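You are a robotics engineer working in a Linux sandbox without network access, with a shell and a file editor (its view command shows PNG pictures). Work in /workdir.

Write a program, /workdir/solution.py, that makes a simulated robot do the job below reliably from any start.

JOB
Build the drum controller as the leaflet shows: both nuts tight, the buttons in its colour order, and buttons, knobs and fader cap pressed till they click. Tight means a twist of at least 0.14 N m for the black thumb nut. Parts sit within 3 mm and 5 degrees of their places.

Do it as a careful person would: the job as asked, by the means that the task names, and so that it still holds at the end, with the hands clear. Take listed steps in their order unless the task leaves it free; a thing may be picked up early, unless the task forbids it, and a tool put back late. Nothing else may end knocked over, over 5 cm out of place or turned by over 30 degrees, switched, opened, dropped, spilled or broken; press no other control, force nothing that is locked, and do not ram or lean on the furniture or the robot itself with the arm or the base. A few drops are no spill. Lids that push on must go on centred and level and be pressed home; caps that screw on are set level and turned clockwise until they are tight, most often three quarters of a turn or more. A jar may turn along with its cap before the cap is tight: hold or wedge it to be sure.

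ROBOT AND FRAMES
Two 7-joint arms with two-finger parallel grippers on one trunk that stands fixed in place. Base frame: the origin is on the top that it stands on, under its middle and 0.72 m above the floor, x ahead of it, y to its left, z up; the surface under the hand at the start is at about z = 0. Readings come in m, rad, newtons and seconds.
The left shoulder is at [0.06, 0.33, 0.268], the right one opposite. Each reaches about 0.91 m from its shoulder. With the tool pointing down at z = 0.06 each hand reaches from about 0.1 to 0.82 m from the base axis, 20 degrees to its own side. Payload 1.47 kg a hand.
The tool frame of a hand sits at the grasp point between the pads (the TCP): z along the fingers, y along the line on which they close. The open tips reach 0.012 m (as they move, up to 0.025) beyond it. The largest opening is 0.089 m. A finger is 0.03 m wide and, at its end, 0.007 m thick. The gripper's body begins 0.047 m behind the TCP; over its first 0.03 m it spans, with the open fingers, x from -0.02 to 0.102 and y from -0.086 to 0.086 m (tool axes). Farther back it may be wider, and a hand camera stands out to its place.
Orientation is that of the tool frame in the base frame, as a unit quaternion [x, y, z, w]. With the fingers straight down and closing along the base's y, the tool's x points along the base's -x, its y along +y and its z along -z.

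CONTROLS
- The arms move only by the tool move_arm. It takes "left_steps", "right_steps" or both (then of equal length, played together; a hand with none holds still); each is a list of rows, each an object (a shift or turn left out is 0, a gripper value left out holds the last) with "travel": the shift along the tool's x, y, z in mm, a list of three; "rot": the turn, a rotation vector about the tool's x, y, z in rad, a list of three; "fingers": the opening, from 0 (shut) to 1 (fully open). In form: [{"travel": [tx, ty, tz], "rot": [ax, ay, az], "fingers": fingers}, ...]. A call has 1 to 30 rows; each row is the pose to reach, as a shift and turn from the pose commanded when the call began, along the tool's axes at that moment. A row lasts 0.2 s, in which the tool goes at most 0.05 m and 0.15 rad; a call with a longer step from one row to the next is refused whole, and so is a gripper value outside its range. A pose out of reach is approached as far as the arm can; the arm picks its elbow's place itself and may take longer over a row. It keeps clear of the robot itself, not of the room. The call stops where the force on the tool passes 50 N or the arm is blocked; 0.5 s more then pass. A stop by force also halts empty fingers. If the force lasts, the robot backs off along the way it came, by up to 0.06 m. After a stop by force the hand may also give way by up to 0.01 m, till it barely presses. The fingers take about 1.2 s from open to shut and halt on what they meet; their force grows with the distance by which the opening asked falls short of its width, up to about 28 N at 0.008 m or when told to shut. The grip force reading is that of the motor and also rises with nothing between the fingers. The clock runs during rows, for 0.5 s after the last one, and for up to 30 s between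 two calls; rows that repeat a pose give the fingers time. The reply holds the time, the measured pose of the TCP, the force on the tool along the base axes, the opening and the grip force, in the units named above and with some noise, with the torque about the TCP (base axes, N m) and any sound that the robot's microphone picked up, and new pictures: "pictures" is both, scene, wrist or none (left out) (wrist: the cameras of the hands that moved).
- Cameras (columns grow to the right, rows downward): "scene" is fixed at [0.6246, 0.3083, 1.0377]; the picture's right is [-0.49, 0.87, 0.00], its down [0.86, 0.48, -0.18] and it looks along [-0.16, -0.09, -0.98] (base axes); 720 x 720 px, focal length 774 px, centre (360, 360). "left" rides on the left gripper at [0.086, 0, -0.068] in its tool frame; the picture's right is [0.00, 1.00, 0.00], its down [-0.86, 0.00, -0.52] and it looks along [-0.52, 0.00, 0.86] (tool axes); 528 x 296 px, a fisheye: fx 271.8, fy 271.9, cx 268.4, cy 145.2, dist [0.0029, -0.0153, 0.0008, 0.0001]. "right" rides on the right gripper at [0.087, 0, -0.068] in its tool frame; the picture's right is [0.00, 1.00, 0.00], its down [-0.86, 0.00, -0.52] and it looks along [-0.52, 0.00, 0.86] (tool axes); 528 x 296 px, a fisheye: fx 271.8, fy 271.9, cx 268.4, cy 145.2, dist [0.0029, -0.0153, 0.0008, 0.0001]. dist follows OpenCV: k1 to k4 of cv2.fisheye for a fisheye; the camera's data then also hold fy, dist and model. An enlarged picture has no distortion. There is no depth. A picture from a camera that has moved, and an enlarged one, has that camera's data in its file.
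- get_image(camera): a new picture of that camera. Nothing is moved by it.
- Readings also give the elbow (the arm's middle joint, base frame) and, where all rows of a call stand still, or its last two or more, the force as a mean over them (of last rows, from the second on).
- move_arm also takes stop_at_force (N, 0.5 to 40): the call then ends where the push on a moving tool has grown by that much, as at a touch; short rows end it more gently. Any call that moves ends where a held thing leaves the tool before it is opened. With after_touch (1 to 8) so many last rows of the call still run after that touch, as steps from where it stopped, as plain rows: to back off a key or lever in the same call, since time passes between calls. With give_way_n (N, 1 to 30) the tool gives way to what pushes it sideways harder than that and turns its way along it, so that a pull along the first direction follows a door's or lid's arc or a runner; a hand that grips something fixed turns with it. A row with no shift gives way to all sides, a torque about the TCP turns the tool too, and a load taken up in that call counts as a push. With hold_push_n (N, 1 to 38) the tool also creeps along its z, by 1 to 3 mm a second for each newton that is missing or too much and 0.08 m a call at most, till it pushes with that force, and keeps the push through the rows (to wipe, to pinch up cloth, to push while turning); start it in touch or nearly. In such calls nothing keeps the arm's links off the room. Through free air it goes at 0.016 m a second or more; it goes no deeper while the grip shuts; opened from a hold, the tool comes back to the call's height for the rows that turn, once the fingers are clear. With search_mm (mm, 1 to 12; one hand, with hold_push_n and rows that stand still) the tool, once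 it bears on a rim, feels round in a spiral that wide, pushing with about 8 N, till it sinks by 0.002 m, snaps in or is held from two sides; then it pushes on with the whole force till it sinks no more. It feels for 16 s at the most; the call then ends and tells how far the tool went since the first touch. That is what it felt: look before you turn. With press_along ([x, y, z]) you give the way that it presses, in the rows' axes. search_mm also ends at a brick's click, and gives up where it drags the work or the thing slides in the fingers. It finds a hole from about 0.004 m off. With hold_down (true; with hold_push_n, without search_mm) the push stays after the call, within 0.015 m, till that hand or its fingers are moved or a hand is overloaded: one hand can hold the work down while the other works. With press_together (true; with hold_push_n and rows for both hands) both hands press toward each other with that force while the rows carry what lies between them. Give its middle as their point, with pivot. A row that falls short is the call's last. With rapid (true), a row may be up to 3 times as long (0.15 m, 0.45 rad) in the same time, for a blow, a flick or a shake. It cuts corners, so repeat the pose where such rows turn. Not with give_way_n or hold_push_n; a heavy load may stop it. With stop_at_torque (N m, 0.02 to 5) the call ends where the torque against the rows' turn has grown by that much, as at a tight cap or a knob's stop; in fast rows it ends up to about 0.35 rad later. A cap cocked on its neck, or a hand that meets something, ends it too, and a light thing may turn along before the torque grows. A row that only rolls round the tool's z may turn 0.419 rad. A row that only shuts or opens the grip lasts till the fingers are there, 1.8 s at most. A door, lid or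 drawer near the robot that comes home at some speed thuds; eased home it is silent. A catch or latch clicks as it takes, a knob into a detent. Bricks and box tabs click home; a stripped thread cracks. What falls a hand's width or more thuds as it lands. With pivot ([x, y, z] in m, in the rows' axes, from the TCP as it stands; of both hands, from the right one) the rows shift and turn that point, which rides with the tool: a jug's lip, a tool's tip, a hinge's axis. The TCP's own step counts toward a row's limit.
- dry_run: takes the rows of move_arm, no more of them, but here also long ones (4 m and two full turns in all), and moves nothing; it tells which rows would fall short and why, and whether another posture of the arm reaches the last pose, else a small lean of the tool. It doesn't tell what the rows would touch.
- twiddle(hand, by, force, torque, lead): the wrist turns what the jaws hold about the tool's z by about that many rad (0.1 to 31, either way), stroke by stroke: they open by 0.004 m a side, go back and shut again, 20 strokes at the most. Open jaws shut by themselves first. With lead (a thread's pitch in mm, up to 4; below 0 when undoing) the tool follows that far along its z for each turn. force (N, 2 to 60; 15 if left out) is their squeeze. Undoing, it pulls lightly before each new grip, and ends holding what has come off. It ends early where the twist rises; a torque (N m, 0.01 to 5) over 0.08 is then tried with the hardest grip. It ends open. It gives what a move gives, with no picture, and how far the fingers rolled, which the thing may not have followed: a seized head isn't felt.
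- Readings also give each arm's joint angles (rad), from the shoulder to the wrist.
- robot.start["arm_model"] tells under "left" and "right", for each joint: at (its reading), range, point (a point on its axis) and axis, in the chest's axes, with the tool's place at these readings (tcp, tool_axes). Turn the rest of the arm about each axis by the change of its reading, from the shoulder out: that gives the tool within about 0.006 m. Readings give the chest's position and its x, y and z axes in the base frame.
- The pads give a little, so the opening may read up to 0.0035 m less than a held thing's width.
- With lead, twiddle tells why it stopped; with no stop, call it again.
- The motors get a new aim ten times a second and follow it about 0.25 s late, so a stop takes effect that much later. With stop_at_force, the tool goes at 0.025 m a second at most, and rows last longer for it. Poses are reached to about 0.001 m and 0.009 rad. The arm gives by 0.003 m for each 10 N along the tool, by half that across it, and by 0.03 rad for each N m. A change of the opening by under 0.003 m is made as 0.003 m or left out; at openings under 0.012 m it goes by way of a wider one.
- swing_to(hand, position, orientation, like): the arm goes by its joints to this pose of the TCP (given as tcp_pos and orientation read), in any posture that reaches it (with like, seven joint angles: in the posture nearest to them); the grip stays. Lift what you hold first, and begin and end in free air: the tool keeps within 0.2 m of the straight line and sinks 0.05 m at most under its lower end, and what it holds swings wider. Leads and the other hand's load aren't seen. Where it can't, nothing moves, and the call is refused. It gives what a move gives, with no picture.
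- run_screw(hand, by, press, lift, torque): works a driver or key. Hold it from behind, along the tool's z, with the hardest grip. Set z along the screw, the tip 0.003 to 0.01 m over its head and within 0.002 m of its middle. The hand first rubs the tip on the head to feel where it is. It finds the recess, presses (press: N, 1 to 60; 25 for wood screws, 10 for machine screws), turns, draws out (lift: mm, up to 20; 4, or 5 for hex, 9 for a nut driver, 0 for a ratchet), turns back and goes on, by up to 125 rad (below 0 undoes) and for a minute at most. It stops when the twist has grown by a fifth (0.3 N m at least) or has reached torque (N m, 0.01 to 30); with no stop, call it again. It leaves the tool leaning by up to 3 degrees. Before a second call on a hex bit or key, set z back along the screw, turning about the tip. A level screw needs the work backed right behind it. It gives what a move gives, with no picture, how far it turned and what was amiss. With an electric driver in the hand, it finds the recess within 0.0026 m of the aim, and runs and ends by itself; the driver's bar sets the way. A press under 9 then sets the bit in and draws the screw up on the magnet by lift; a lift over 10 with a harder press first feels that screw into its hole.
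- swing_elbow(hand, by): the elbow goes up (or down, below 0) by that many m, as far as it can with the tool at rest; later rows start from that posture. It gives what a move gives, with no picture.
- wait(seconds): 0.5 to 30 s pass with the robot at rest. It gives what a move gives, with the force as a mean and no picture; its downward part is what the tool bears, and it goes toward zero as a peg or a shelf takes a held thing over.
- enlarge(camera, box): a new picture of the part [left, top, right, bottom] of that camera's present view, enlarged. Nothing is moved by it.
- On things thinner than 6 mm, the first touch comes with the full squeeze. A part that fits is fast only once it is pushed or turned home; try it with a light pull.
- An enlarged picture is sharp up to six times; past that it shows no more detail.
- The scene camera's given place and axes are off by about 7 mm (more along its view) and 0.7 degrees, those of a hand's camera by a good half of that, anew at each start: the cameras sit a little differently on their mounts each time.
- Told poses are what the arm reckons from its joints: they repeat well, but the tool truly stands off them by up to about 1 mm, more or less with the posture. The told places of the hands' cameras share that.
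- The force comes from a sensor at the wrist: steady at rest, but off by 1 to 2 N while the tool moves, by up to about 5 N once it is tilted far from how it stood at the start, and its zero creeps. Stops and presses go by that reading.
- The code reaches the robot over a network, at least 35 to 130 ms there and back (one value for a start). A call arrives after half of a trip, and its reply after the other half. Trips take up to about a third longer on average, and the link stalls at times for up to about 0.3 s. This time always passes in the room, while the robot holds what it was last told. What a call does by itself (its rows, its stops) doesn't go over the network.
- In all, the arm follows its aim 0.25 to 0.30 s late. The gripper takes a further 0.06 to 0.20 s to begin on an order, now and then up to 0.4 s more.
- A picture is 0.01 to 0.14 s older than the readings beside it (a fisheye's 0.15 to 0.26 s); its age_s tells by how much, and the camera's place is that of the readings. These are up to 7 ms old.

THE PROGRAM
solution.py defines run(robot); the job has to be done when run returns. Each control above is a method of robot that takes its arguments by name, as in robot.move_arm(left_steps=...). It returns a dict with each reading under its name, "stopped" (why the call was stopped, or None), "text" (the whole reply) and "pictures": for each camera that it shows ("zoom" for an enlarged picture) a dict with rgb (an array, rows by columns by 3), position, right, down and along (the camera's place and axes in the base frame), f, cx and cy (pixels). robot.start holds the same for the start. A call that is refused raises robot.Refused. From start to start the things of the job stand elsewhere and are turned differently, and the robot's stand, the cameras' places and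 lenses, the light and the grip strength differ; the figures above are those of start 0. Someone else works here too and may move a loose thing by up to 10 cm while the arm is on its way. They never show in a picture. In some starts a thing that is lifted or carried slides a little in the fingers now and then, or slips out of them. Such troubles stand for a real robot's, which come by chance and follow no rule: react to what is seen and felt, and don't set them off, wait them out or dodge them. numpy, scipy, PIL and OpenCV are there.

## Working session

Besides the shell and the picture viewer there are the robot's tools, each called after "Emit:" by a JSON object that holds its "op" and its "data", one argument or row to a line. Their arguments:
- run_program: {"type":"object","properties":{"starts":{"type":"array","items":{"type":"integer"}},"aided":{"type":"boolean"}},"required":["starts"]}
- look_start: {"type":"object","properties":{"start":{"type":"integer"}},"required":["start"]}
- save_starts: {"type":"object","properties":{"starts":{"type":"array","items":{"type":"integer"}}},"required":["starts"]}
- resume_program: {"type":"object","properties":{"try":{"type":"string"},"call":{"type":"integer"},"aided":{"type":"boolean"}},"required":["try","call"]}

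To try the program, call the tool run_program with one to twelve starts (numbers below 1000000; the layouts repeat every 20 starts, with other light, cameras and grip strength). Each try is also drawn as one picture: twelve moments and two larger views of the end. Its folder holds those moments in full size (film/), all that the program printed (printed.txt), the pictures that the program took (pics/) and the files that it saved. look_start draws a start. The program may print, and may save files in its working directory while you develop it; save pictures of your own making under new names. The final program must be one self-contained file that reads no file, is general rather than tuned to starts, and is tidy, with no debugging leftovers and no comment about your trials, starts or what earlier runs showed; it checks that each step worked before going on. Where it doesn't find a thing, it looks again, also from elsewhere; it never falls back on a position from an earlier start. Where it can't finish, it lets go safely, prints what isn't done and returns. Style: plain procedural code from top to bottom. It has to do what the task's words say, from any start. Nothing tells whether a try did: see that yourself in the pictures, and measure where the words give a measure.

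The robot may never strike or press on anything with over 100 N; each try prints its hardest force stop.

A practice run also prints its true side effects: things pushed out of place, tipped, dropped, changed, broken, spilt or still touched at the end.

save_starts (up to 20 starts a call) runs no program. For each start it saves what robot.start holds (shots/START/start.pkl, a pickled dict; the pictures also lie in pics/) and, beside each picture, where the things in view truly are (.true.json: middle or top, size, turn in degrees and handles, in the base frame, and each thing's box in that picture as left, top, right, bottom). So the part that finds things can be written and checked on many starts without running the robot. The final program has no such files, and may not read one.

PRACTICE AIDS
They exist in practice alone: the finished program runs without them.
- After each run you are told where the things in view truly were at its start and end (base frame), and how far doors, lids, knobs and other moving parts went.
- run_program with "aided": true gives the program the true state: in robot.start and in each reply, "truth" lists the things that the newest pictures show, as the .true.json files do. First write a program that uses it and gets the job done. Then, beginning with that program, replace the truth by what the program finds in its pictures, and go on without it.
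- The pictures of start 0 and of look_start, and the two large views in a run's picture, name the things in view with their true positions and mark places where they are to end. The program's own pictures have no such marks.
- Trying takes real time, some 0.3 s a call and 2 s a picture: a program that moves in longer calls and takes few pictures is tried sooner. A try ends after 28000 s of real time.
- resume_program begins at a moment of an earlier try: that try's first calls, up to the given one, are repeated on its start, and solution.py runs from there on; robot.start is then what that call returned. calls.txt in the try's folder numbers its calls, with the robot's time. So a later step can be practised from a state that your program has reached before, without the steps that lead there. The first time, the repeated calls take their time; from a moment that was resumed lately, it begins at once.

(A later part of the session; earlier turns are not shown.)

```bash
cd /workdir && cat src/70_parts.py src/75_grasp.py
```

```text
# ---------------------------------------------------------------- the small parts

def turned_piece(*rings):
    """The corners of a convex piece from its rings (radius, height) in millimetres."""
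    return np.vstack([at_height(radius * circle(32), z) for radius, z in rings]) * MM


def bevelled_block(half, bevel):
    """The corners of a block that stands on the origin, from its half sizes in millimetres."""
    signs = np.array([(x, y, z) for x in (-1, 1) for y in (-1, 1) for z in (-1, 1)])
    return (np.vstack([signs * (half - bevel * (1 - axis)) for axis in np.eye(3)]) + UP * half[2]) * MM


def all_round(pose, count=24, share=1.0):
    return [turn(z=yaw * share) @ pose for yaw in angles(count)]


def shape_of(name, pieces, **details):
    """A kind of part, made of convex pieces. Its details are
    lies: the turns in which it can lie;
    top: points on the rim of its top face and the directions in which the rim runs there;
    twins: the quarter turns about its y axis after which its outline is nearly the same;
    marks: points on its faces, the normals there, and whether they are dark (-1) or bright (1);
    waist: the heights between which it is widest;
    grip: the height of the fingertips and the opening when it is held from above;
    mouth, seat: the height of its foot over the plate as it starts to go in, and when home."""
    corners = np.vstack(pieces)
    height = corners[:, 2].max()
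    return SimpleNamespace(name=name, pieces=pieces, corners=corners, height=height,
                           middle=UP * height / 2, **details)


ON_END = [np.eye(4), turn(x=np.pi)]
BUTTON = shape_of(
    "button", [turned_piece((10.2, 0), (12, 1.8), (12, 18)), turned_piece((14.5, 18), (14.5, 20.1)),
               turned_piece((11.5, 20.1), (11.5, 29.1), (10.1, 30.6))],
    lies=ON_END + all_round(turn(y=81.5 * DEG)), top=(0.01 * circle(40), circle(40)), twins=(0,), marks=[],
    waist=(0.018, 0.0201), grip=(0.0213, 0.023), mouth=0.0, rest=-0.017, seat=-0.018)
NUT = shape_of(
    "thumb nut", [turned_piece((6.85, 0), (6.85, 4)),
                  turned_piece((10.8, 4), (11.05, 4.8), (11.05, 13.1), (10.4, 13.95))],
    lies=ON_END + all_round(turn(y=90 * DEG)) + all_round(turn(y=42 * DEG), 8),
    top=(0.0104 * circle(40), circle(40)), twins=(0, 2),
    marks=[((*spot, z), side * UP, -1) for spot in 2.2 * MM * circle(6)
           for z, side in ((0, -1), (0.014, 1))],
    waist=(0.0048, 0.0131), grip=(0.004, 0.022), mouth=0.01, rest=0.006, seat=0.0)
KNOB = shape_of(
    "knob", [turned_piece((9.7, 0), (10.2, 1), (10.2, 15.4), (8.8, 17.1))],
    lies=ON_END + all_round(turn(y=90 * DEG), 12, 0.5), top=(0.0087 * circle(40), circle(40)), twins=(0, 2),
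    marks=[((0, 0, 0), -UP, -1), ((0, 0, 0.017), UP, 0)],
    waist=(0.001, 0.0154), grip=(0.004, 0.02), mouth=0.012, rest=0.003, seat=0.002)
CAP = shape_of(
    "fader cap", [bevelled_block((6.95, 10.9, 7.5), 0.4)],
    lies=[lie for side in (turn(), turn(y=90 * DEG), turn(x=90 * DEG)) for lie in all_round(side, 14, 0.5)],
    top=rectangle_edge((0.0068, 0.0108), 1.5 * MM), twins=(0, 1, 2, 3),
    marks=[((0, 0, 0), -UP, -1), ((0, 0, 0.015), UP, 1),
           ((0.007, 0, 0.0075), (1, 0, 0), 0), ((-0.007, 0, 0.0075), (-1, 0, 0), 0)],
    waist=(0.0005, 0.0145), grip=(0.003, 0.022), mouth=0.01, rest=0.003, seat=0.0016)
SHAPES = {"black": (NUT, CAP), "orange": (KNOB,),
          **{colour: (BUTTON,) for colour in ("red", "yellow", "white", "blue", "green")}}


def part_of(colour, shape, pose, score=1.0, exact=False):
    """A part as it was seen. The score tells how well it matched the pictures, and exact whether
    its pose is known well enough to take it."""
    return SimpleNamespace(colour=colour, shape=shape, pose=pose, score=score, exact=exact, moved=False)


def middle_of(part):
    return placed(part.pose, part.shape.middle)


def tilt_of(pose):
    return np.arccos(np.clip(pose[2, 2], -1, 1))


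def part_solids(parts):
    solids = []
    for part in parts:
        for piece in part.shape.pieces:
            low, high = piece.min(0), piece.max(0)
            solids.append(box(part.pose, low, high) if part.shape is CAP
                          else cylinder(part.pose, high[0], low[2], high[2]))
    return solids


def silhouette(shape, count=120):
    """The outline of a part, in the form that fit_outline asks for."""
    def outline(view, pose):
        hulls = []
        for piece in shape.pieces:
            corners = placed(pose, piece)
            corners = corners[cv2.convexHull(project(view, corners).astype(np.float32), returnPoints=False)[:, 0]]
            ahead = np.roll(corners, -1, 0)
            sides = project(view, ahead) - project(view, corners)
            hulls.append((corners, ahead, length(sides), unit(sides)[:, ::-1] * [-1, 1]))
        starts, ends, spans, normals = (np.concatenate(column) for column in zip(*hulls))
        way = (np.arange(count) + 0.5) / count * spans.sum()
        side = np.searchsorted(np.cumsum(spans), way)
        points = ends[side] + (starts - ends)[side] * ((np.cumsum(spans)[side] - way) / spans[side])[:, None]
        pixels, bare = project(view, points), np.ones(count, bool)
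        for corners, _, _, inward in hulls:
            bare &= (pixels @ inward.T - np.sum(project(view, corners) * inward, 1)).min(1) < 0.05
        return points[bare], normals[side][bare]
    return outline


def patch(view, point, step=0.5 * MM, size=160):
    """The part of a view around a point, at a fixed scale."""
    scale = 1 / (step * pixels_per_metre(view, point))
    corner = project(view, point) - size / 2 / scale
    pixels = corner + np.indices((size, size)).T / scale
    return SimpleNamespace(pose=view.pose, focal=view.focal * scale, centre=(view.centre - corner) * scale,
                           rgb=sample(cv2.GaussianBlur(view.rgb, (0, 0), 0.4 / scale), pixels, 0),
                           hidden=sample(view.hidden.astype(np.float32), pixels, 1) > 0)


def plate_masks(job, view):
    """The pixels of a view that show the laid face plate, and those that show its large holes."""
    if not job.laid:
        return False, False
    pixels = np.indices(view.hidden.shape).T
    points = placed(inverse(job.plate), on_plane(view, pixels, job.plate[2, 3]))[..., :2]
    return (np.all(np.abs(points) < PLATE_HALF, -1),
            length(points[..., None, :] - BUTTON_HOLES).min(-1) < 0.0122)


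def edge_maps(job, view, colour):
    """For 16 directions, how much each pixel looks like an edge that leads into this colour.
    White differs too little from the face plate, so there the edge alone counts."""
    image = shades(job, view, 0.6)
    mask = cv2.GaussianBlur(np.clip(0.5 + 4 * likeness(job, view)[colour], 0, 1), (0, 0), 0.8)
    (image_y, image_x), (mask_y, mask_x) = np.gradient(image, axis=(0, 1)), np.gradient(mask)
    on_plate, holes = plate_masks(job, view)
    hidden = ndimage.binary_dilation(view.hidden | holes & (colour == "black"), iterations=2)
    edge_share = np.where(on_plate & (colour == "white"), 0.5 + 0.5 * (mask > 0.3), 0.5)
    maps = []
    for x, y in circle(16):
        edge = length(x * image_x + y * image_y) - length(y * image_x - x * image_y)
        entry = x * mask_x + y * mask_y - np.abs(y * mask_x - x * mask_y)
        both = edge_share * np.clip(edge / 0.04, 0, 1) + (1 - edge_share) * np.clip(entry / 0.2, 0, 1)
        maps.append(cv2.GaussianBlur(np.where(hidden, 0.3, both), (0, 0), 0.8))
    return np.array(maps)


def match_outline(sights, shape, pose, shifts=np.zeros((1, 3))):
    """How well a part's outline lies on edge maps, from 0 to 1, for each shift of its pose."""
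    scores = []
    for view, maps in sights:
        points, normals = silhouette(shape, 80)(view, pose)
        moves = project(view, points.mean(0) + shifts) - project(view, points.mean(0))
        pixels = np.clip(project(view, points) + moves[:, None] + 0.5, 0, len(maps[0]) - 1).astype(int)
        directions = np.round(np.arctan2(normals[:, 1], normals[:, 0]) * 8 / np.pi).astype(int)
        scores.append(maps[directions, pixels[..., 1], pixels[..., 0]].mean(1))
    return np.mean(scores, 0)


def floors_near(job, point):
    """The heights of what a part near this point may lie on: the pins and the fitted parts, the
    plate, the board or the table."""
    heights = []
    for pose, half, steps in ((job.plate, PLATE_HALF, (0, 0.006, 0.012)), (job.board, BOARD_HALF, (0,))):
        outside = np.inf if pose is None else (np.abs(placed(inverse(pose), point)[:2]) - half).max()
        if outside < 0.02:
            heights += [pose[2, 3] + step for step in steps if step == 0 or outside < 0]
        if outside < -0.015:
            return heights
    return heights + [0.0]


def beds_near(job, point):
    """The floors near a point, each with a turn for what lies there: none, or the lean against
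    the board's edge."""
    beds = [(floor, np.eye(4)) for floor in floors_near(job, point)]
    local = placed(inverse(job.board), point)
    for axis in (0, 1):
        if -0.004 < abs(local[axis]) - BOARD_HALF[axis] < 0.018:
            outward = np.sign(local[axis]) * job.board[:3, axis]
            beds.append((0.0, turn(*28 * DEG * np.cross(UP, outward))))
    return beds


def resting_poses(job, sights, colour, point):
    """The ways in which a part of this colour may lie near a point, the best match first."""
    shifts = grid_on(np.eye(4), (0.012, 0.012), MM).reshape(-1, 3)
    first = sights[0][0]
    found = []
    for floor, lean in beds_near(job, point):
        for shape in SHAPES[colour]:
            for lie in shape.lies:
                pose = lean @ lie @ shift(*-shape.middle)
                height = floor - placed(pose, shape.corners)[:, 2].min()
                pose = shift(*on_plane(first, project(first, point), height)) @ pose
                scores = match_outline(sights, shape, pose, shifts)
                pose = shift(*shifts[scores.argmax()]) @ pose
                found.append(part_of(colour, shape, pose, scores.max()))
    return sorted(found, key=lambda part: -part.score)


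def edge_sights(job, views, colour, point):
    return [(view, edge_maps(job, view, colour)) for view in (patch(view, point) for view in views)]


def fit_part(sights, shape, pose, leeway, reaches, with_top=True):
    """Fits a part's outline, and the rim of its top where that shows, to edges within reaches
    that are given in millimetres."""
    def outline(view, middle):
        lines = [silhouette(shape)(view, middle @ shift(*-shape.middle))]
        if with_top and unit(view.pose[:3, 3] - middle[:3, 3]) @ middle[:3, 2] > 0.3:
            lines.append(flat_outline(*shape.top)(view, middle @ shift(*shape.middle)))
        return [np.vstack(column) for column in zip(*lines)]
    middle, _ = fit_outline(pose @ shift(*shape.middle), sights, outline, np.array(reaches) * MM, leeway)
    return middle @ shift(*-shape.middle)


def shade_sights(job, views):
    return [(view, 400 * shades(job, view)) for view in views]


def open_ground(job, view):
    """The pixels of a view in which a loose part could show."""
    pixels = np.indices((66, 66)).T * 8 + 3.5
    spots = np.stack([on_plane(view, pixels, z) for z in (0.012, 0.024, 0.036, 0.048, 0.1, 0.15)])
    on_board = placed(inverse(job.board), on_plane(view, pixels, 0))
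    room = np.minimum.reduce([clearance(large_solids(job), spots).min(0) - 3 * MM,
                              on_board[..., 1] - TABLE_EDGE, on_plane(view, pixels, 0)[..., 0] - 0.04])
    return cv2.resize(room, view.hidden.shape) > 0


def blobs(view, mask):
    """Where the patches of a mask lie that have the size of a part."""
    scale = pixels_per_metre(view, on_plane(view, np.array(mask.shape) / 2, 0.02))
    disc = cv2.getStructuringElement(cv2.MORPH_ELLIPSE, (2 * round(1.5 * MM * scale) + 1,) * 2)
    mask = cv2.morphologyEx(cv2.morphologyEx(mask.astype(np.uint8), cv2.MORPH_CLOSE, disc), cv2.MORPH_OPEN, disc)
    _, _, boxes, middles = cv2.connectedComponentsWithStats(mask)
    return [on_plane(view, middle, 0.018) for middle, area in zip(middles[1:], boxes[1:, 4])
            if 0.009 < np.sqrt(area) / scale < 0.06]


def spot_parts(job, view):
    """The loose parts that show in a view, roughly placed."""
    alike, ground = likeness(job, view), open_ground(job, view)
    found = []
    for colour in SHAPES:
        points = []
        for least in (0, 0.1, -0.1):
            points += [point for point in blobs(view, (alike[colour] > least) & ground)
                       if all(length(point - other) > 7 * MM for other in points)]
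        found += [resting_poses(job, edge_sights(job, [view], colour, point), colour, point)[0] for point in points]
    return [part for part in found if part.score > 0.25]


def spot_on_plate(job, view, colour):
    """The likeliest places of a part that has fallen on the face plate."""
    points = grid_on(job.plate @ shift(z=0.012), np.subtract(PLATE_HALF, 0.01), 0.02).reshape(-1, 3)
    view = without_solids(view, part_solids(job.fitted) + handle_solids(job.plate))
    return distinct([resting_poses(job, edge_sights(job, [view], colour, point), colour, point)[0]
                     for point in points])[:3]


def seen_at(job, view, colour, place):
    """The part of this colour that shows at a place of the plate, or None. It is known by its
    outline, a white button by the white that fills its hole."""
    shape = place.shape
    poses = [job.plate @ shift(*place.spot, foot) for foot in np.arange(shape.seat, shape.rest + MM / 2, MM)]
    sights = edge_sights(job, [view], colour, placed(poses[0], UP * shape.height))
    shifts = grid_on(np.eye(4), (MM, MM), MM / 2).reshape(-1, 3)
    scores = [match_outline(sights, shape, pose, shifts).max() for pose in poses]
    part = part_of(colour, shape, poses[np.argmax(scores)], max(scores), exact=True)
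    if colour == "white":
        top = project(view, placed(part.pose, at_height([0.7 * shape.top[0]], shape.height)))
        part.score = np.mean(sample(likeness(job, view)[colour], top, 0) > 0)
    return part if part.score > 0.55 else None


def distinct(parts):
    """Of several sightings in one place, the best."""
    kept = []
    for part in sorted(parts, key=lambda part: -part.score - part.exact):
        if all(length((middle_of(part) - middle_of(other))[:2]) > 0.017 for other in kept):
            kept.append(part)
    return kept


def mark_misfit(views, shape, pose):
    """How badly the middles of a part's faces agree with its holes and lines, from 0 to 1."""
    misfits, weights = [0.25], [0.05]
    for view in views:
        for middle, normal, expected in shape.marks:
            facing = unit(view.pose[:3, 3] - placed(pose, middle)) @ pose[:3, :3] @ normal
            if facing > 0.2:
                across = np.eye(3)[np.argsort(np.abs(normal))[:2]]
                spots = middle + np.stack([0.4 * circle(8), 5.7 * circle(8)]) * MM @ across
                inner, outer = np.median(sample(view.rgb, project(view, placed(pose, spots)), 0).mean(2), 1)
                misfits.append(min((np.clip(2 * np.log((inner + 6) / (outer + 6)), -1, 1) - expected) ** 2, 1))
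                weights.append(facing)
    return np.average(misfits, weights=weights)


def look_alikes(shape, pose):
    """The poses in which a part has nearly the same outline."""
    waist = shift(z=np.mean(shape.waist))
    return [pose @ waist @ turn(y=k * np.pi / 2) @ inverse(waist) for k in shape.twins]


def gap_below(job, shape, pose):
    """How far a part would hover over what bears it, below zero where it would sink in."""
    return clearance(supports(job), placed(pose, shape.corners)).min()


def stood_upright(job, pose):
    floor = min(floors_near(job, pose[:3, 3]), key=lambda height: abs(height - pose[2, 3]))
    return level_pose(*pose[:2, 3], floor, yaw_of(pose))


def varied_guesses(guesses, shape):
    """The best few guesses of one shape that differ in how they are turned."""
    chosen = []
    for guess in guesses:
        if guess.shape is shape and guess.score > 0.5 * guesses[0].score and all(
                np.trace(guess.pose[:3, :3].T @ other.pose[:3, :3]) < 2.5 for other in chosen):
            chosen.append(guess)
    return chosen[:5]


def identify(job, views, colour, point):
    """The score, shape and exact pose of the part of this colour near a point, from close views."""
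    sights = edge_sights(job, views, colour, point)
    guesses = resting_poses(job, sights, colour, point)
    coarse, fine = shade_sights(job, [view for view, _ in sights]), shade_sights(job, views)
    found = []
    for shape in SHAPES[colour]:
        for guess in varied_guesses(guesses, shape):
            rough = fit_part(coarse, shape, guess.pose, LOOSE, (3, 3, 2, 2, 1.5, 1.5, 1), False)
            for pose in look_alikes(shape, rough):
                pose = fit_part(fine, shape, pose, LOOSE, (1, 0.7), with_top=False)
                pose = fit_part(fine, shape, pose, LOOSE, (0.7, 0.5, 0.5))
                hover = np.clip(abs(gap_below(job, shape, pose)) / MM - 1, 0, 4)
                score = match_outline(sights, shape, pose)[0]
                found.append((score - 0.2 * mark_misfit(views, shape, pose) - 0.03 * hover,
                              shape, pose))
    score, shape, pose = max(found, key=lambda entry: entry[0])
    if tilt_of(pose) < 8 * DEG:
        pose = fit_part(fine, shape, stood_upright(job, pose), LEVEL, (1, 0.7, 0.5))
    return score, shape, pose


# ---------------------------------------------------------------- planning grasps

def turn_onto(start, goal, short=0.0):
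    """The least turn from one direction to another, stopping short by an angle."""
    angle = np.arccos(np.clip(start @ goal, -1, 1))
    return turn(*unit(np.cross(start, goal)) * (angle - short))


def shortfall(room, wanted):
    return np.clip(1 - room / wanted, 0, None) ** 2


def rate_tools(job, tools, width, without):
    """Postures and costs for tool poses close to things, the cost infinite where one won't do."""
    solids = obstacles(job, without)
    near = solids_near(solids, tools[:, :3, 3].mean(0), 0.3 + np.ptp(tools[:, :3, 3], axis=0).max())
    room = hand_room(near, tools, width)
    joints, costs = np.zeros((len(tools), 7)), np.full(len(tools), np.inf)
    free = room > 2 * MM
    if free.any():
        joints[free], costs[free] = postures(job, tools[free], solids)
    return joints, costs + 3 * shortfall(room, 0.012)


def finger_cost(job, tools, width, without):
    near = solids_near(obstacles(job, without), tools[:, :3, 3].mean(0), 0.08 + np.ptp(tools[:, :3, 3], axis=0).max())
    room = np.minimum(finger_room(near, tools, width), finger_room(near, tools, width + SPARE_OPENING))
    return np.where(room > MM, 3 * shortfall(room, 4 * MM), np.inf)


def grip_from_above(shape, yaw):
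    """The tool's pose in the frame of a part that it holds from above."""
    height, width = shape.grip
    return shift(z=height) @ hand_down(yaw) @ shift(z=-fingertip(width))


def plan_grasp(job, part):
    """A grasp from straight above on an upright part, or None."""
    if tilt_of(part.pose) > DEG:
        return None
    width = part.shape.grip[1]
    tools = np.array([part.pose @ grip_from_above(part.shape, yaw)
                      for yaw in angles(2 if part.shape is CAP else 36)])
    joints, costs = rate_tools(job, tools, width + SPARE_OPENING, part)
    costs += finger_cost(job, tools, width, part)
    best = costs.argmin()
    if np.isfinite(costs[best]):
        return SimpleNamespace(tool=tools[best], joints=joints[best], width=width, cost=costs[best])
    return None


def closing_lines(part):
    """The near-level directions along which the jaws can close on a part, each with the width
    there and points, midway between the jaws, at which the pads would bear."""
    shape, axes = part.shape, part.pose[:3, :3]
    heights = np.linspace(*shape.waist, 5)
    if shape is CAP:
        lines = [(side * axes[:, 1], 0.022, [(x, 0, z) for x in (-0.0065, 0, 0.0065) for z in heights])
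                 for side in (-1, 1)]
        lines += [(side * axes[:, 0], 0.014, [(0, y, z) for y in (-0.0105, 0, 0.0105) for z in heights])
                  for side in (-1, 1)]
    else:
        level = unit(np.cross(UP, axes[:, 2] + 1e-6 * axes[:, 0]))
        lines = [(placed(turn(*angle * axes[:, 2]), level), 2 * shape.corners[:, 0].max(), np.outer(heights, UP))
                 for angle in angles(24)]
    end_face = at_height(length(shape.pieces[0][:, :2]).min() * circle(12), shape.height / 2)
    lines += [(side * axes[:, 2], shape.height, end_face) for side in (-1, 1) if shape is not CAP]
    return [(line, width, placed(part.pose, points)) for line, width, points in lines if abs(line[2]) < 0.55]


def righting_turns(part, line):
    """The turns after which a part may be let go, each with a cost. A part that lies may be left
    to tip the last of the way, and one on its head is first laid on its side. Where there is
    no room for either, it is moved as it is."""
    axis, tilt = part.pose[:3, 2], tilt_of(part.pose)
    if tilt < 55 * DEG:
        return [(turn_onto(axis, UP), 0)]
    turns = [(np.eye(4), 60 if part.moved else 15)]
    if abs(line @ axis) > 0.5:
        return turns
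    if tilt < 125 * DEG:
        return turns + [(turn_onto(axis, UP, short * DEG), (short / 15) ** 2) for short in (0, 10, 15, 20)]
    return turns + [(turn_onto(side * unit(np.cross(line, axis)), UP, short * DEG), (short / 8) ** 2)
                    for side in (-1, 1) for short in (0, 8)]


def lean_cost(tool):
    lean = np.pi - tilt_of(tool)
    return lean ** 2 + (max(lean - 52 * DEG, 0) / (8 * DEG)) ** 2


def plan_moves(job, part):
    """Ways to take a part at any lean and to set it down the right way up, the best first."""
    leaning = []
    for line, width, points in closing_lines(part):
        down = unit(line * line[2] - UP)
        upright = pose_of(points.mean(0), np.transpose([np.cross(line, down), line, down]))
        leaning += [(upright @ turn(y=lean * DEG) @ shift(z=-fingertip(width)), width, points)
                    for lean in range(-40, 61, 5)]
    joints, reach_costs = rate_tools(job, np.array([tool for tool, _, _ in leaning]), 0.035, part)
    offsets = np.array([shift(x * MM, 0, z * MM) for x in range(-10, 11, 2) for z in range(-4, 9)])
    moves = []
    for i in np.flatnonzero(np.isfinite(reach_costs)):
        tool, width, points = leaning[i]
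        tools = tool @ offsets
        on_pad = carried(inverse(tools), points)
        inside = np.minimum(fingertip(width) - on_pad[..., 2], 0.015 - np.abs(on_pad[..., 0]))
        tools, inside = tools[inside.max(1) > 2.5 * MM], inside[inside.max(1) > 2.5 * MM]
        costs = (reach_costs[i] + lean_cost(tool) + 12 * shortfall(inside.max(1), 6 * MM)
                 + 2 * shortfall(np.clip(inside, 0, 6 * MM).mean(1), 6 * MM))
        fingers = np.vstack([finger_points(width)[:36], finger_points(width + SPARE_OPENING)[:36]])
        balls = hand_balls(width + SPARE_OPENING)
        for righting, tipping in righting_turns(part, tool[:3, 1]):
            foot = placed(righting @ part.pose, part.shape.corners)[:, 2].min()
            lowest = np.minimum(carried(righting @ tools, fingers)[..., 2].min(1) - 1.2 * MM,
                                (carried(righting @ tools, balls[:, :3])[..., 2] - balls[:, 3]).min(1) - 8 * MM)
            drops = np.maximum(foot - lowest, 0)
            totals = costs + tipping + (drops / (3 * MM)) ** 2 + lean_cost(righting @ tool)
            if (drops < 7 * MM).any():
                moves.append(SimpleNamespace(tools=tools[drops < 7 * MM], costs=totals[drops < 7 * MM],
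                                             drops=drops[drops < 7 * MM], righting=righting,
                                             joints=joints[i], width=width))
    chosen = []
    for move in sorted(moves, key=lambda move: move.costs.min()):
        if sum(other.cost < move.costs.min() for other in chosen) >= 6:
            break
        costs = move.costs + finger_cost(job, move.tools, move.width, part)
        best = costs.argmin()
        move.tool, move.drop, move.cost = move.tools[best], move.drops[best], costs[best]
        if np.isfinite(move.cost):
            chosen.append(move)
    return sorted(chosen, key=lambda move: move.cost)


def free_spots(job, part):
    """Places on the board, in easy reach, with the most room around them."""
    spots = grid_on(job.board, np.subtract(BOARD_HALF, 0.045), 0.015).reshape(-1, 3)
    reach = length((spots - job.arm.point[0])[:, :2])
    spots = spots[(reach > 0.27) & (reach < 0.62)]
    solids = large_solids(job) + rail_solids(job) + part_solids(other for other in job.parts if other is not part)
    room = clearance(solids, spots + 0.012 * UP)
    chosen = []
    while len(chosen) < 10 and room.max() > 0.03:
        chosen.append((spots[room.argmax()], room.max()))
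        room[length(spots - chosen[-1][0]) < 0.025] = 0
    return chosen


def plan_setting_down(job, part, move):
    """Where and how turned the tool lets go of a part that it moves, or None."""
    pose = move.righting @ part.pose
    foot = placed(pose, part.shape.corners)[:, 2].min()
    tool = shift(*-placed(pose, part.shape.middle)[:2], move.drop - foot) @ move.righting @ move.tool
    spots = free_spots(job, part)
    if not spots:
        return None
    tools = np.array([turned for spot, _ in spots for turned in shift(*spot) @ all_round(tool, 18)])
    joints, costs = rate_tools(job, tools, move.width + SPARE_OPENING, part)
    costs += finger_cost(job, tools, move.width, part)
    costs += np.repeat([8 * shortfall(room, 0.07) for _, room in spots], 18)
    best = costs.argmin()
    if np.isfinite(costs[best]):
        return SimpleNamespace(tool=tools[best], joints=joints[best], cost=costs[best])
    return None
```

```bash
cd /workdir && cat src/80_stock.py src/82_handling.py
```

```text
# ---------------------------------------------------------------- taking stock

def locate_board(job):
    """Finds the board in the fixed camera's picture, with the arm elsewhere if need be."""
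    for bearing in (None, 45 * DEG, -20 * DEG):
        if bearing is not None:
            travel(job, shift(*job.arm.point[0, :2]) @ turn(z=bearing) @ shift(0.3, 0, 0.42) @ hand_down(0))
        job.board = find_board(scene_view(job))
        if job.board is not None:
            job.leaflet = leaflet_solid(job.board @ shift(0, 0.16, -BOARD_TOP), -0.45, 0.35)
            return
    raise Trouble("the work board was not found")


def survey(job, stations, distance=0.3):
    """Yields views from high over these places on the board, and the points looked at."""
    for point in placed(job.board, at_height(stations, 0)):
        try:
            look_down_at(job, point, distance)
        except Trouble:
            continue
        yield hand_view(job, point, 0.53 * distance), point


def locate_case(job):
    """Finds the case by its contact rings and calibrates the camera on them."""
    for view, point in survey(job, MIDDLE_STATIONS, 0.33):
        case = find_case(view, point)[0]
        if case is not None:
            job.case = case
            calibrate_camera(job)
            return
    raise Trouble("the case was not found")


def locate_plate(job, expected):
    """Finds the face plate near where it is expected, or wherever else it has come to lie."""
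    stations = [placed(inverse(job.board), expected[:3, 3])[:2], *MIDDLE_STATIONS]
    for view, point in survey(job, stations, 0.32):
        starts = [search_plate(view, (*point[:2], z), angles(240)) for z in (0.014, 0.026, 0.046, 0.062)]
        plate, share = max((fit_loose_plate(view, start) for start in starts), key=lambda fit: fit[1])
        if share > 0.6:
            job.plate = plate
            return
    raise Trouble("the face plate was not found")


def move_work(job, plate):
    """Notes that the laid plate, and with it the case and what is fitted, stands at this pose."""
    for part in job.fitted:
        part.pose = plate @ inverse(job.plate) @ part.pose
    job.plate, job.case = plate, plate @ shift(z=-PLATE_THICK)


def refit_work(job, view, guess):
    """Corrects the pose of the laid plate from a view. Tells whether it showed near the guess."""
    before = job.plate
    move_work(job, level_pose(*guess[:2, 3], PLATE_TOP, yaw_of(guess)))
    held = [] if job.held is None else [part_of(job.held.colour, job.held.shape, held_pose(job))]
    view = without_solids(view, part_solids(job.fitted + held) + pin_solids(job.case))
    plate, share = fit_plate(view, job.plate, NEAR_LEVEL, (3, 2, 2, 1, 0.7))
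    move_work(job, plate if share > 0.55 else before)
    return share > 0.55


def look_at_work(job):
    """Finds the case with its plate again, also if it has been moved. Gives the view of it."""
    stations = [placed(inverse(job.board), job.plate[:3, 3])[:2], *MIDDLE_STATIONS]
    yaws = yaw_of(job.plate) + np.radians(np.arange(-87, 88, 1.5))
    for view, point in survey(job, stations):
        if (refit_work(job, view, job.plate)
                or refit_work(job, view, search_plate(view, (*point[:2], PLATE_TOP), yaws))):
            return view
    raise Trouble("the face plate was not seen on the case")


def look_closely(job, part, earlier):
    """A close view of a part: the first from above, further ones from well apart."""
    point = middle_of(part)
    tools = looking_poses(job, point, 0.17, angles(18), np.radians([40, 25, 10, -5, -20, -35]))
    sides = unit(carried(tools, job.mount[None, :3, 3])[:, 0] - point)
    lines = point + sides[:, None] * np.linspace(0.015, 0.1, 12)[:, None]
    penalties = 6 * shortfall(clearance(obstacles(job, part), lines).min(1), 0.012)
    if earlier:
        before = unit(np.array([view.pose[:3, 3] for view in earlier]) - point)
        penalties += 8 * shortfall(np.arccos(np.clip(sides @ before.T, -1, 1)).min(1), 50 * DEG) - sides[:, 2]
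        if len(earlier) > 1:
            penalties -= 3 * np.abs(sides @ part.pose[:3, 2])
    else:
        penalties -= 4 * sides[:, 2]
    go_to_best(job, tools, penalties)
    return without_solids(hand_view(job, point, 0.04), part_solids(job.fitted))


def inspect(job, part):
    """Learns from close by what a part is and how it lies, or strikes it off the list."""
    views = []
    try:
        while len(views) < (2 if tilt_of(part.pose) < DEG else 3):
            views.append(look_closely(job, part, views))
            if len(views) > 1:
                part.score, part.shape, part.pose = identify(job, views, part.colour, middle_of(part))
    except Trouble:
        part.score = 0
    part.exact = part.score > 0.42
    job.parts = distinct([other for other in job.parts if other is not part or part.exact])


def missing_colours(job):
    """The colours of which parts are not accounted for."""
    counts = Counter((place.colour, place.shape.name) for place in PLACES)
    counts -= Counter((part.colour, part.shape.name) for part in job.parts + job.fitted if part.exact)
    return sorted({colour for colour, _ in counts})


def follow_up(job, sightings):
    """Inspects sightings, the clear ones first, for as long as parts of their colour are missing."""
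    job.parts = distinct(job.parts + sightings)
    for part in sorted(job.parts, key=lambda part: (-min(part.score, 0.5), middle_of(part) @ job.board[:3, 0])):
        if not part.exact and part.colour in missing_colours(job):
            inspect(job, part)
    job.parts = [part for part in job.parts if part.exact]


def take_stock(job, views):
    """Lists the loose parts. Those that are known and still there need no close look."""
    sightings = [part for view in views for part in spot_parts(job, view)]
    for part in job.parts:
        part.exact &= any(sighting.colour == part.colour and length(middle_of(sighting) - middle_of(part)) < 4 * MM
                          for sighting in sightings)
    follow_up(job, sightings)


def search_parts(job):
    """Seeks missing parts: at the free places of the face plate, on the board, all over the
    plate and around the board."""
    set_fingers(job, FULL_OPENING)
    work = look_at_work(job)
    for colour in missing_colours(job):
        sitting = [seen_at(job, work, colour, place) for place in PLACES[len(job.fitted):]
                   if SHAPES[place.colour] == SHAPES[colour]]
        job.parts = distinct(job.parts + [part for part in sitting if part is not None])
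    if missing_colours(job):
        take_stock(job, [view for view, _ in survey(job, STATIONS)])
    for colour in missing_colours(job):
        follow_up(job, spot_on_plate(job, work, colour))
    if missing_colours(job):
        follow_up(job, [part for view, _ in survey(job, OUTER_STATIONS) for part in spot_parts(job, view)])


def look_around(job):
    """Finds the board, the case, the leaflet, the face plate and the loose parts."""
    park_right_arm(job)
    locate_board(job)
    locate_case(job)
    views = [view for view, _ in survey(job, STATIONS)]
    if len(views) < 4:
        raise Trouble("too little of the work board is in reach")
    job.board_rgb = board_colour(views, job.board)
    job.board = fit_board(views, job.board)[0]
    job.leaflet = find_leaflet(job, views) or job.leaflet
    locate_plate(job, job.board @ shift(*PLATE_ON_RAILS))
    take_stock(job, views)


# ---------------------------------------------------------------- taking and moving parts

def shut_on(job, width):
    set_fingers(job, 0)
    if abs(opening(job) - width) > 3.5 * MM:
        raise Trouble("the fingers did not shut on the thing")
    job.grip_width = opening(job)


def check_grip(job):
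    if abs(opening(job) - job.grip_width) > 3 * MM:
        raise Trouble("the thing slipped in the fingers")


def lifted(tool, height):
    """The tool moved as nearly upward as lets its jaws pass by what stands between them."""
    return shift(*height * unit(UP - tool[:3, 1] * tool[2, 1])) @ tool


def held_pose(job):
    return tool_pose(job) @ job.in_tool


def look_in_hand(job):
    """Measures how the held part sits between the fingers. Gives how far it has slid."""
    part, before = job.held, job.in_tool
    view = hand_view(job, placed(held_pose(job), part.shape.middle), 0.035)
    view.pose = job.mount @ job.correction
    job.in_tool = fit_part(shade_sights(job, [view]), part.shape, before, IN_FINGERS, (2, 1.5, 1, 0.7))
    part.pose = held_pose(job)
    return length(placed(job.in_tool, part.shape.corners) - placed(before, part.shape.corners)).max()


def take_hold(job, part, grasp):
    """Shuts the fingers on a part with a planned grasp, after a last look from just above it."""
    above = lifted(grasp.tool, 0.035)
    set_fingers(job, grasp.width + SPARE_OPENING)
    travel(job, above, posture_near(job, grasp.joints, above))
    job.tare = rest(job)
    view = hand_view(job, middle_of(part), 0.04)
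    leeway = LEVEL * [1, 1, 0, 0, 0, part.shape is CAP and tilt_of(part.pose) < DEG]
    pose = fit_part(shade_sights(job, [view]), part.shape, part.pose, leeway, (2, 1.5, 1, 0.7))
    score = match_outline(edge_sights(job, [view], part.colour, middle_of(part)), part.shape, pose)[0]
    if score < 0.33 or length(pose[:3, 3] - part.pose[:3, 3]) > 4 * MM:
        part.exact = False
        raise Trouble(f"the {part.shape.name} is no longer where it was")
    tool = pose @ inverse(part.pose) @ grasp.tool
    part.pose, part.exact = pose, False
    if feel_toward(job, tool, 5 * MM, 5):
        raise Trouble(f"the fingers met something beside the {part.shape.name}")
    shut_on(job, grasp.width)
    off_middle = (inverse(tool_pose(job)) @ tool)[1, 3]
    job.held, job.in_tool = part, shift(y=-off_middle) @ inverse(tool_pose(job)) @ pose
    job.parts = [other for other in job.parts if other is not part]


def is_fast(job):
    """Whether the held part sits at a place of the plate and withstands a light pull."""
    foot = placed(inverse(job.plate), held_pose(job)[:3, 3])
    if foot[2] > job.held.shape.mouth + 2 * MM or all(length(foot[:2] - place.spot) > 6 * MM for place in PLACES):
        return False
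    start = job.aim
    glide(job, lifted(start, 3 * MM), MM)
    fast = job.tare - rest(job, 0.5) > 1.5
    glide(job, start, MM, touch=12)
    return fast


def lift(job):
    glide(job, lifted(job.aim, 0.035), 8 * MM)
    check_grip(job)


def carry(job, goal, joints):
    """Carries the held part to a tool pose, in a posture near the given one."""
    travel(job, goal, posture_near(job, joints, goal), placed(job.in_tool, job.held.shape.corners[::3]))
    job.tare = rest(job)
    check_grip(job)


def let_go(job, height=0.04):
    """Opens the fingers a little and draws them up and away."""
    job.held = job.plate_grip = None
    set_fingers(job, opening(job) + SPARE_OPENING)
    glide(job, lifted(job.aim, height), 8 * MM)


def set_down(job, place):
    """Lowers the held part to a planned tool pose, lets go, and looks how it then lies."""
    part = job.held
    carry(job, shift(z=0.03) @ place.tool, place.joints)
    if not feel_toward(job, shift(z=6 * MM) @ place.tool, 5 * MM, 4):
        glide(job, place.tool, MM, touch=3)
    part.pose, part.moved = held_pose(job), True
    job.parts.append(part)
    let_go(job)
    inspect(job, part)


def put_aside(job):
    """Sets the held part down on a free place."""
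    part = job.held
    part.pose = held_pose(job)
    righting = turn_onto(part.pose[:3, 2], UP) if tilt_of(part.pose) < 25 * DEG else np.eye(4)
    move = SimpleNamespace(tool=tool_pose(job), width=opening(job), righting=righting)
    for move.drop in (0, 3 * MM, 6 * MM):
        place = plan_setting_down(job, part, move)
        if place is not None:
            set_down(job, place)
            return
    raise Trouble(f"there is no place to set the {part.shape.name} down")


def stand_in_reach(job, wanted):
    """Moves a part that can't be taken from above to a free place, upright if that can be.
    Where no grasp reaches it, a neighbour is moved out of the way."""
    for part in sorted(job.parts, key=lambda part: length(middle_of(part) - middle_of(wanted)))[:3]:
        plans = [(move, plan_setting_down(job, part, move)) for move in plan_moves(job, part)[:6]]
        plans = [(move, place) for move, place in plans if place is not None]
        if plans:
            move, place = min(plans, key=lambda plan: plan[0].cost + plan[1].cost)
            take_hold(job, part, move)
            lift(job)
            set_down(job, place)
            return
    raise Trouble(f"no grasp reaches the {wanted.shape.name}")


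def parts_for(job, place):
    return [part for part in job.parts
            if part.exact and part.colour == place.colour and part.shape is place.shape]


def choose_part(job, place):
    """The nearest loose part that belongs at a place. Searches first if there is none, or if
    another part has newly gone missing."""
    if not parts_for(job, place) or not set(missing_colours(job)) <= set(job.sought_in_vain):
        search_parts(job)
        job.sought_in_vain = missing_colours(job)
    if not parts_for(job, place):
        raise Trouble(f"no {place.colour} {place.shape.name} was found")
    return min(parts_for(job, place), key=lambda part: distance_to_spot(job, part, place.spot))


def distance_to_spot(job, part, spot):
    return length(placed(inverse(job.plate), part.pose[:3, 3])[:2] - spot)


def fetch(job, place):
    """Ends with the fingers shut from above on an upright part for this place."""
    for _ in range(6):
        part = choose_part(job, place)
        grasp = plan_grasp(job, part)
        if grasp is not None:
            take_hold(job, part, grasp)
            look_in_hand(job)
            return
        stand_in_reach(job, part)
    raise Trouble(f"the {place.shape.name} would not stand upright")
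```

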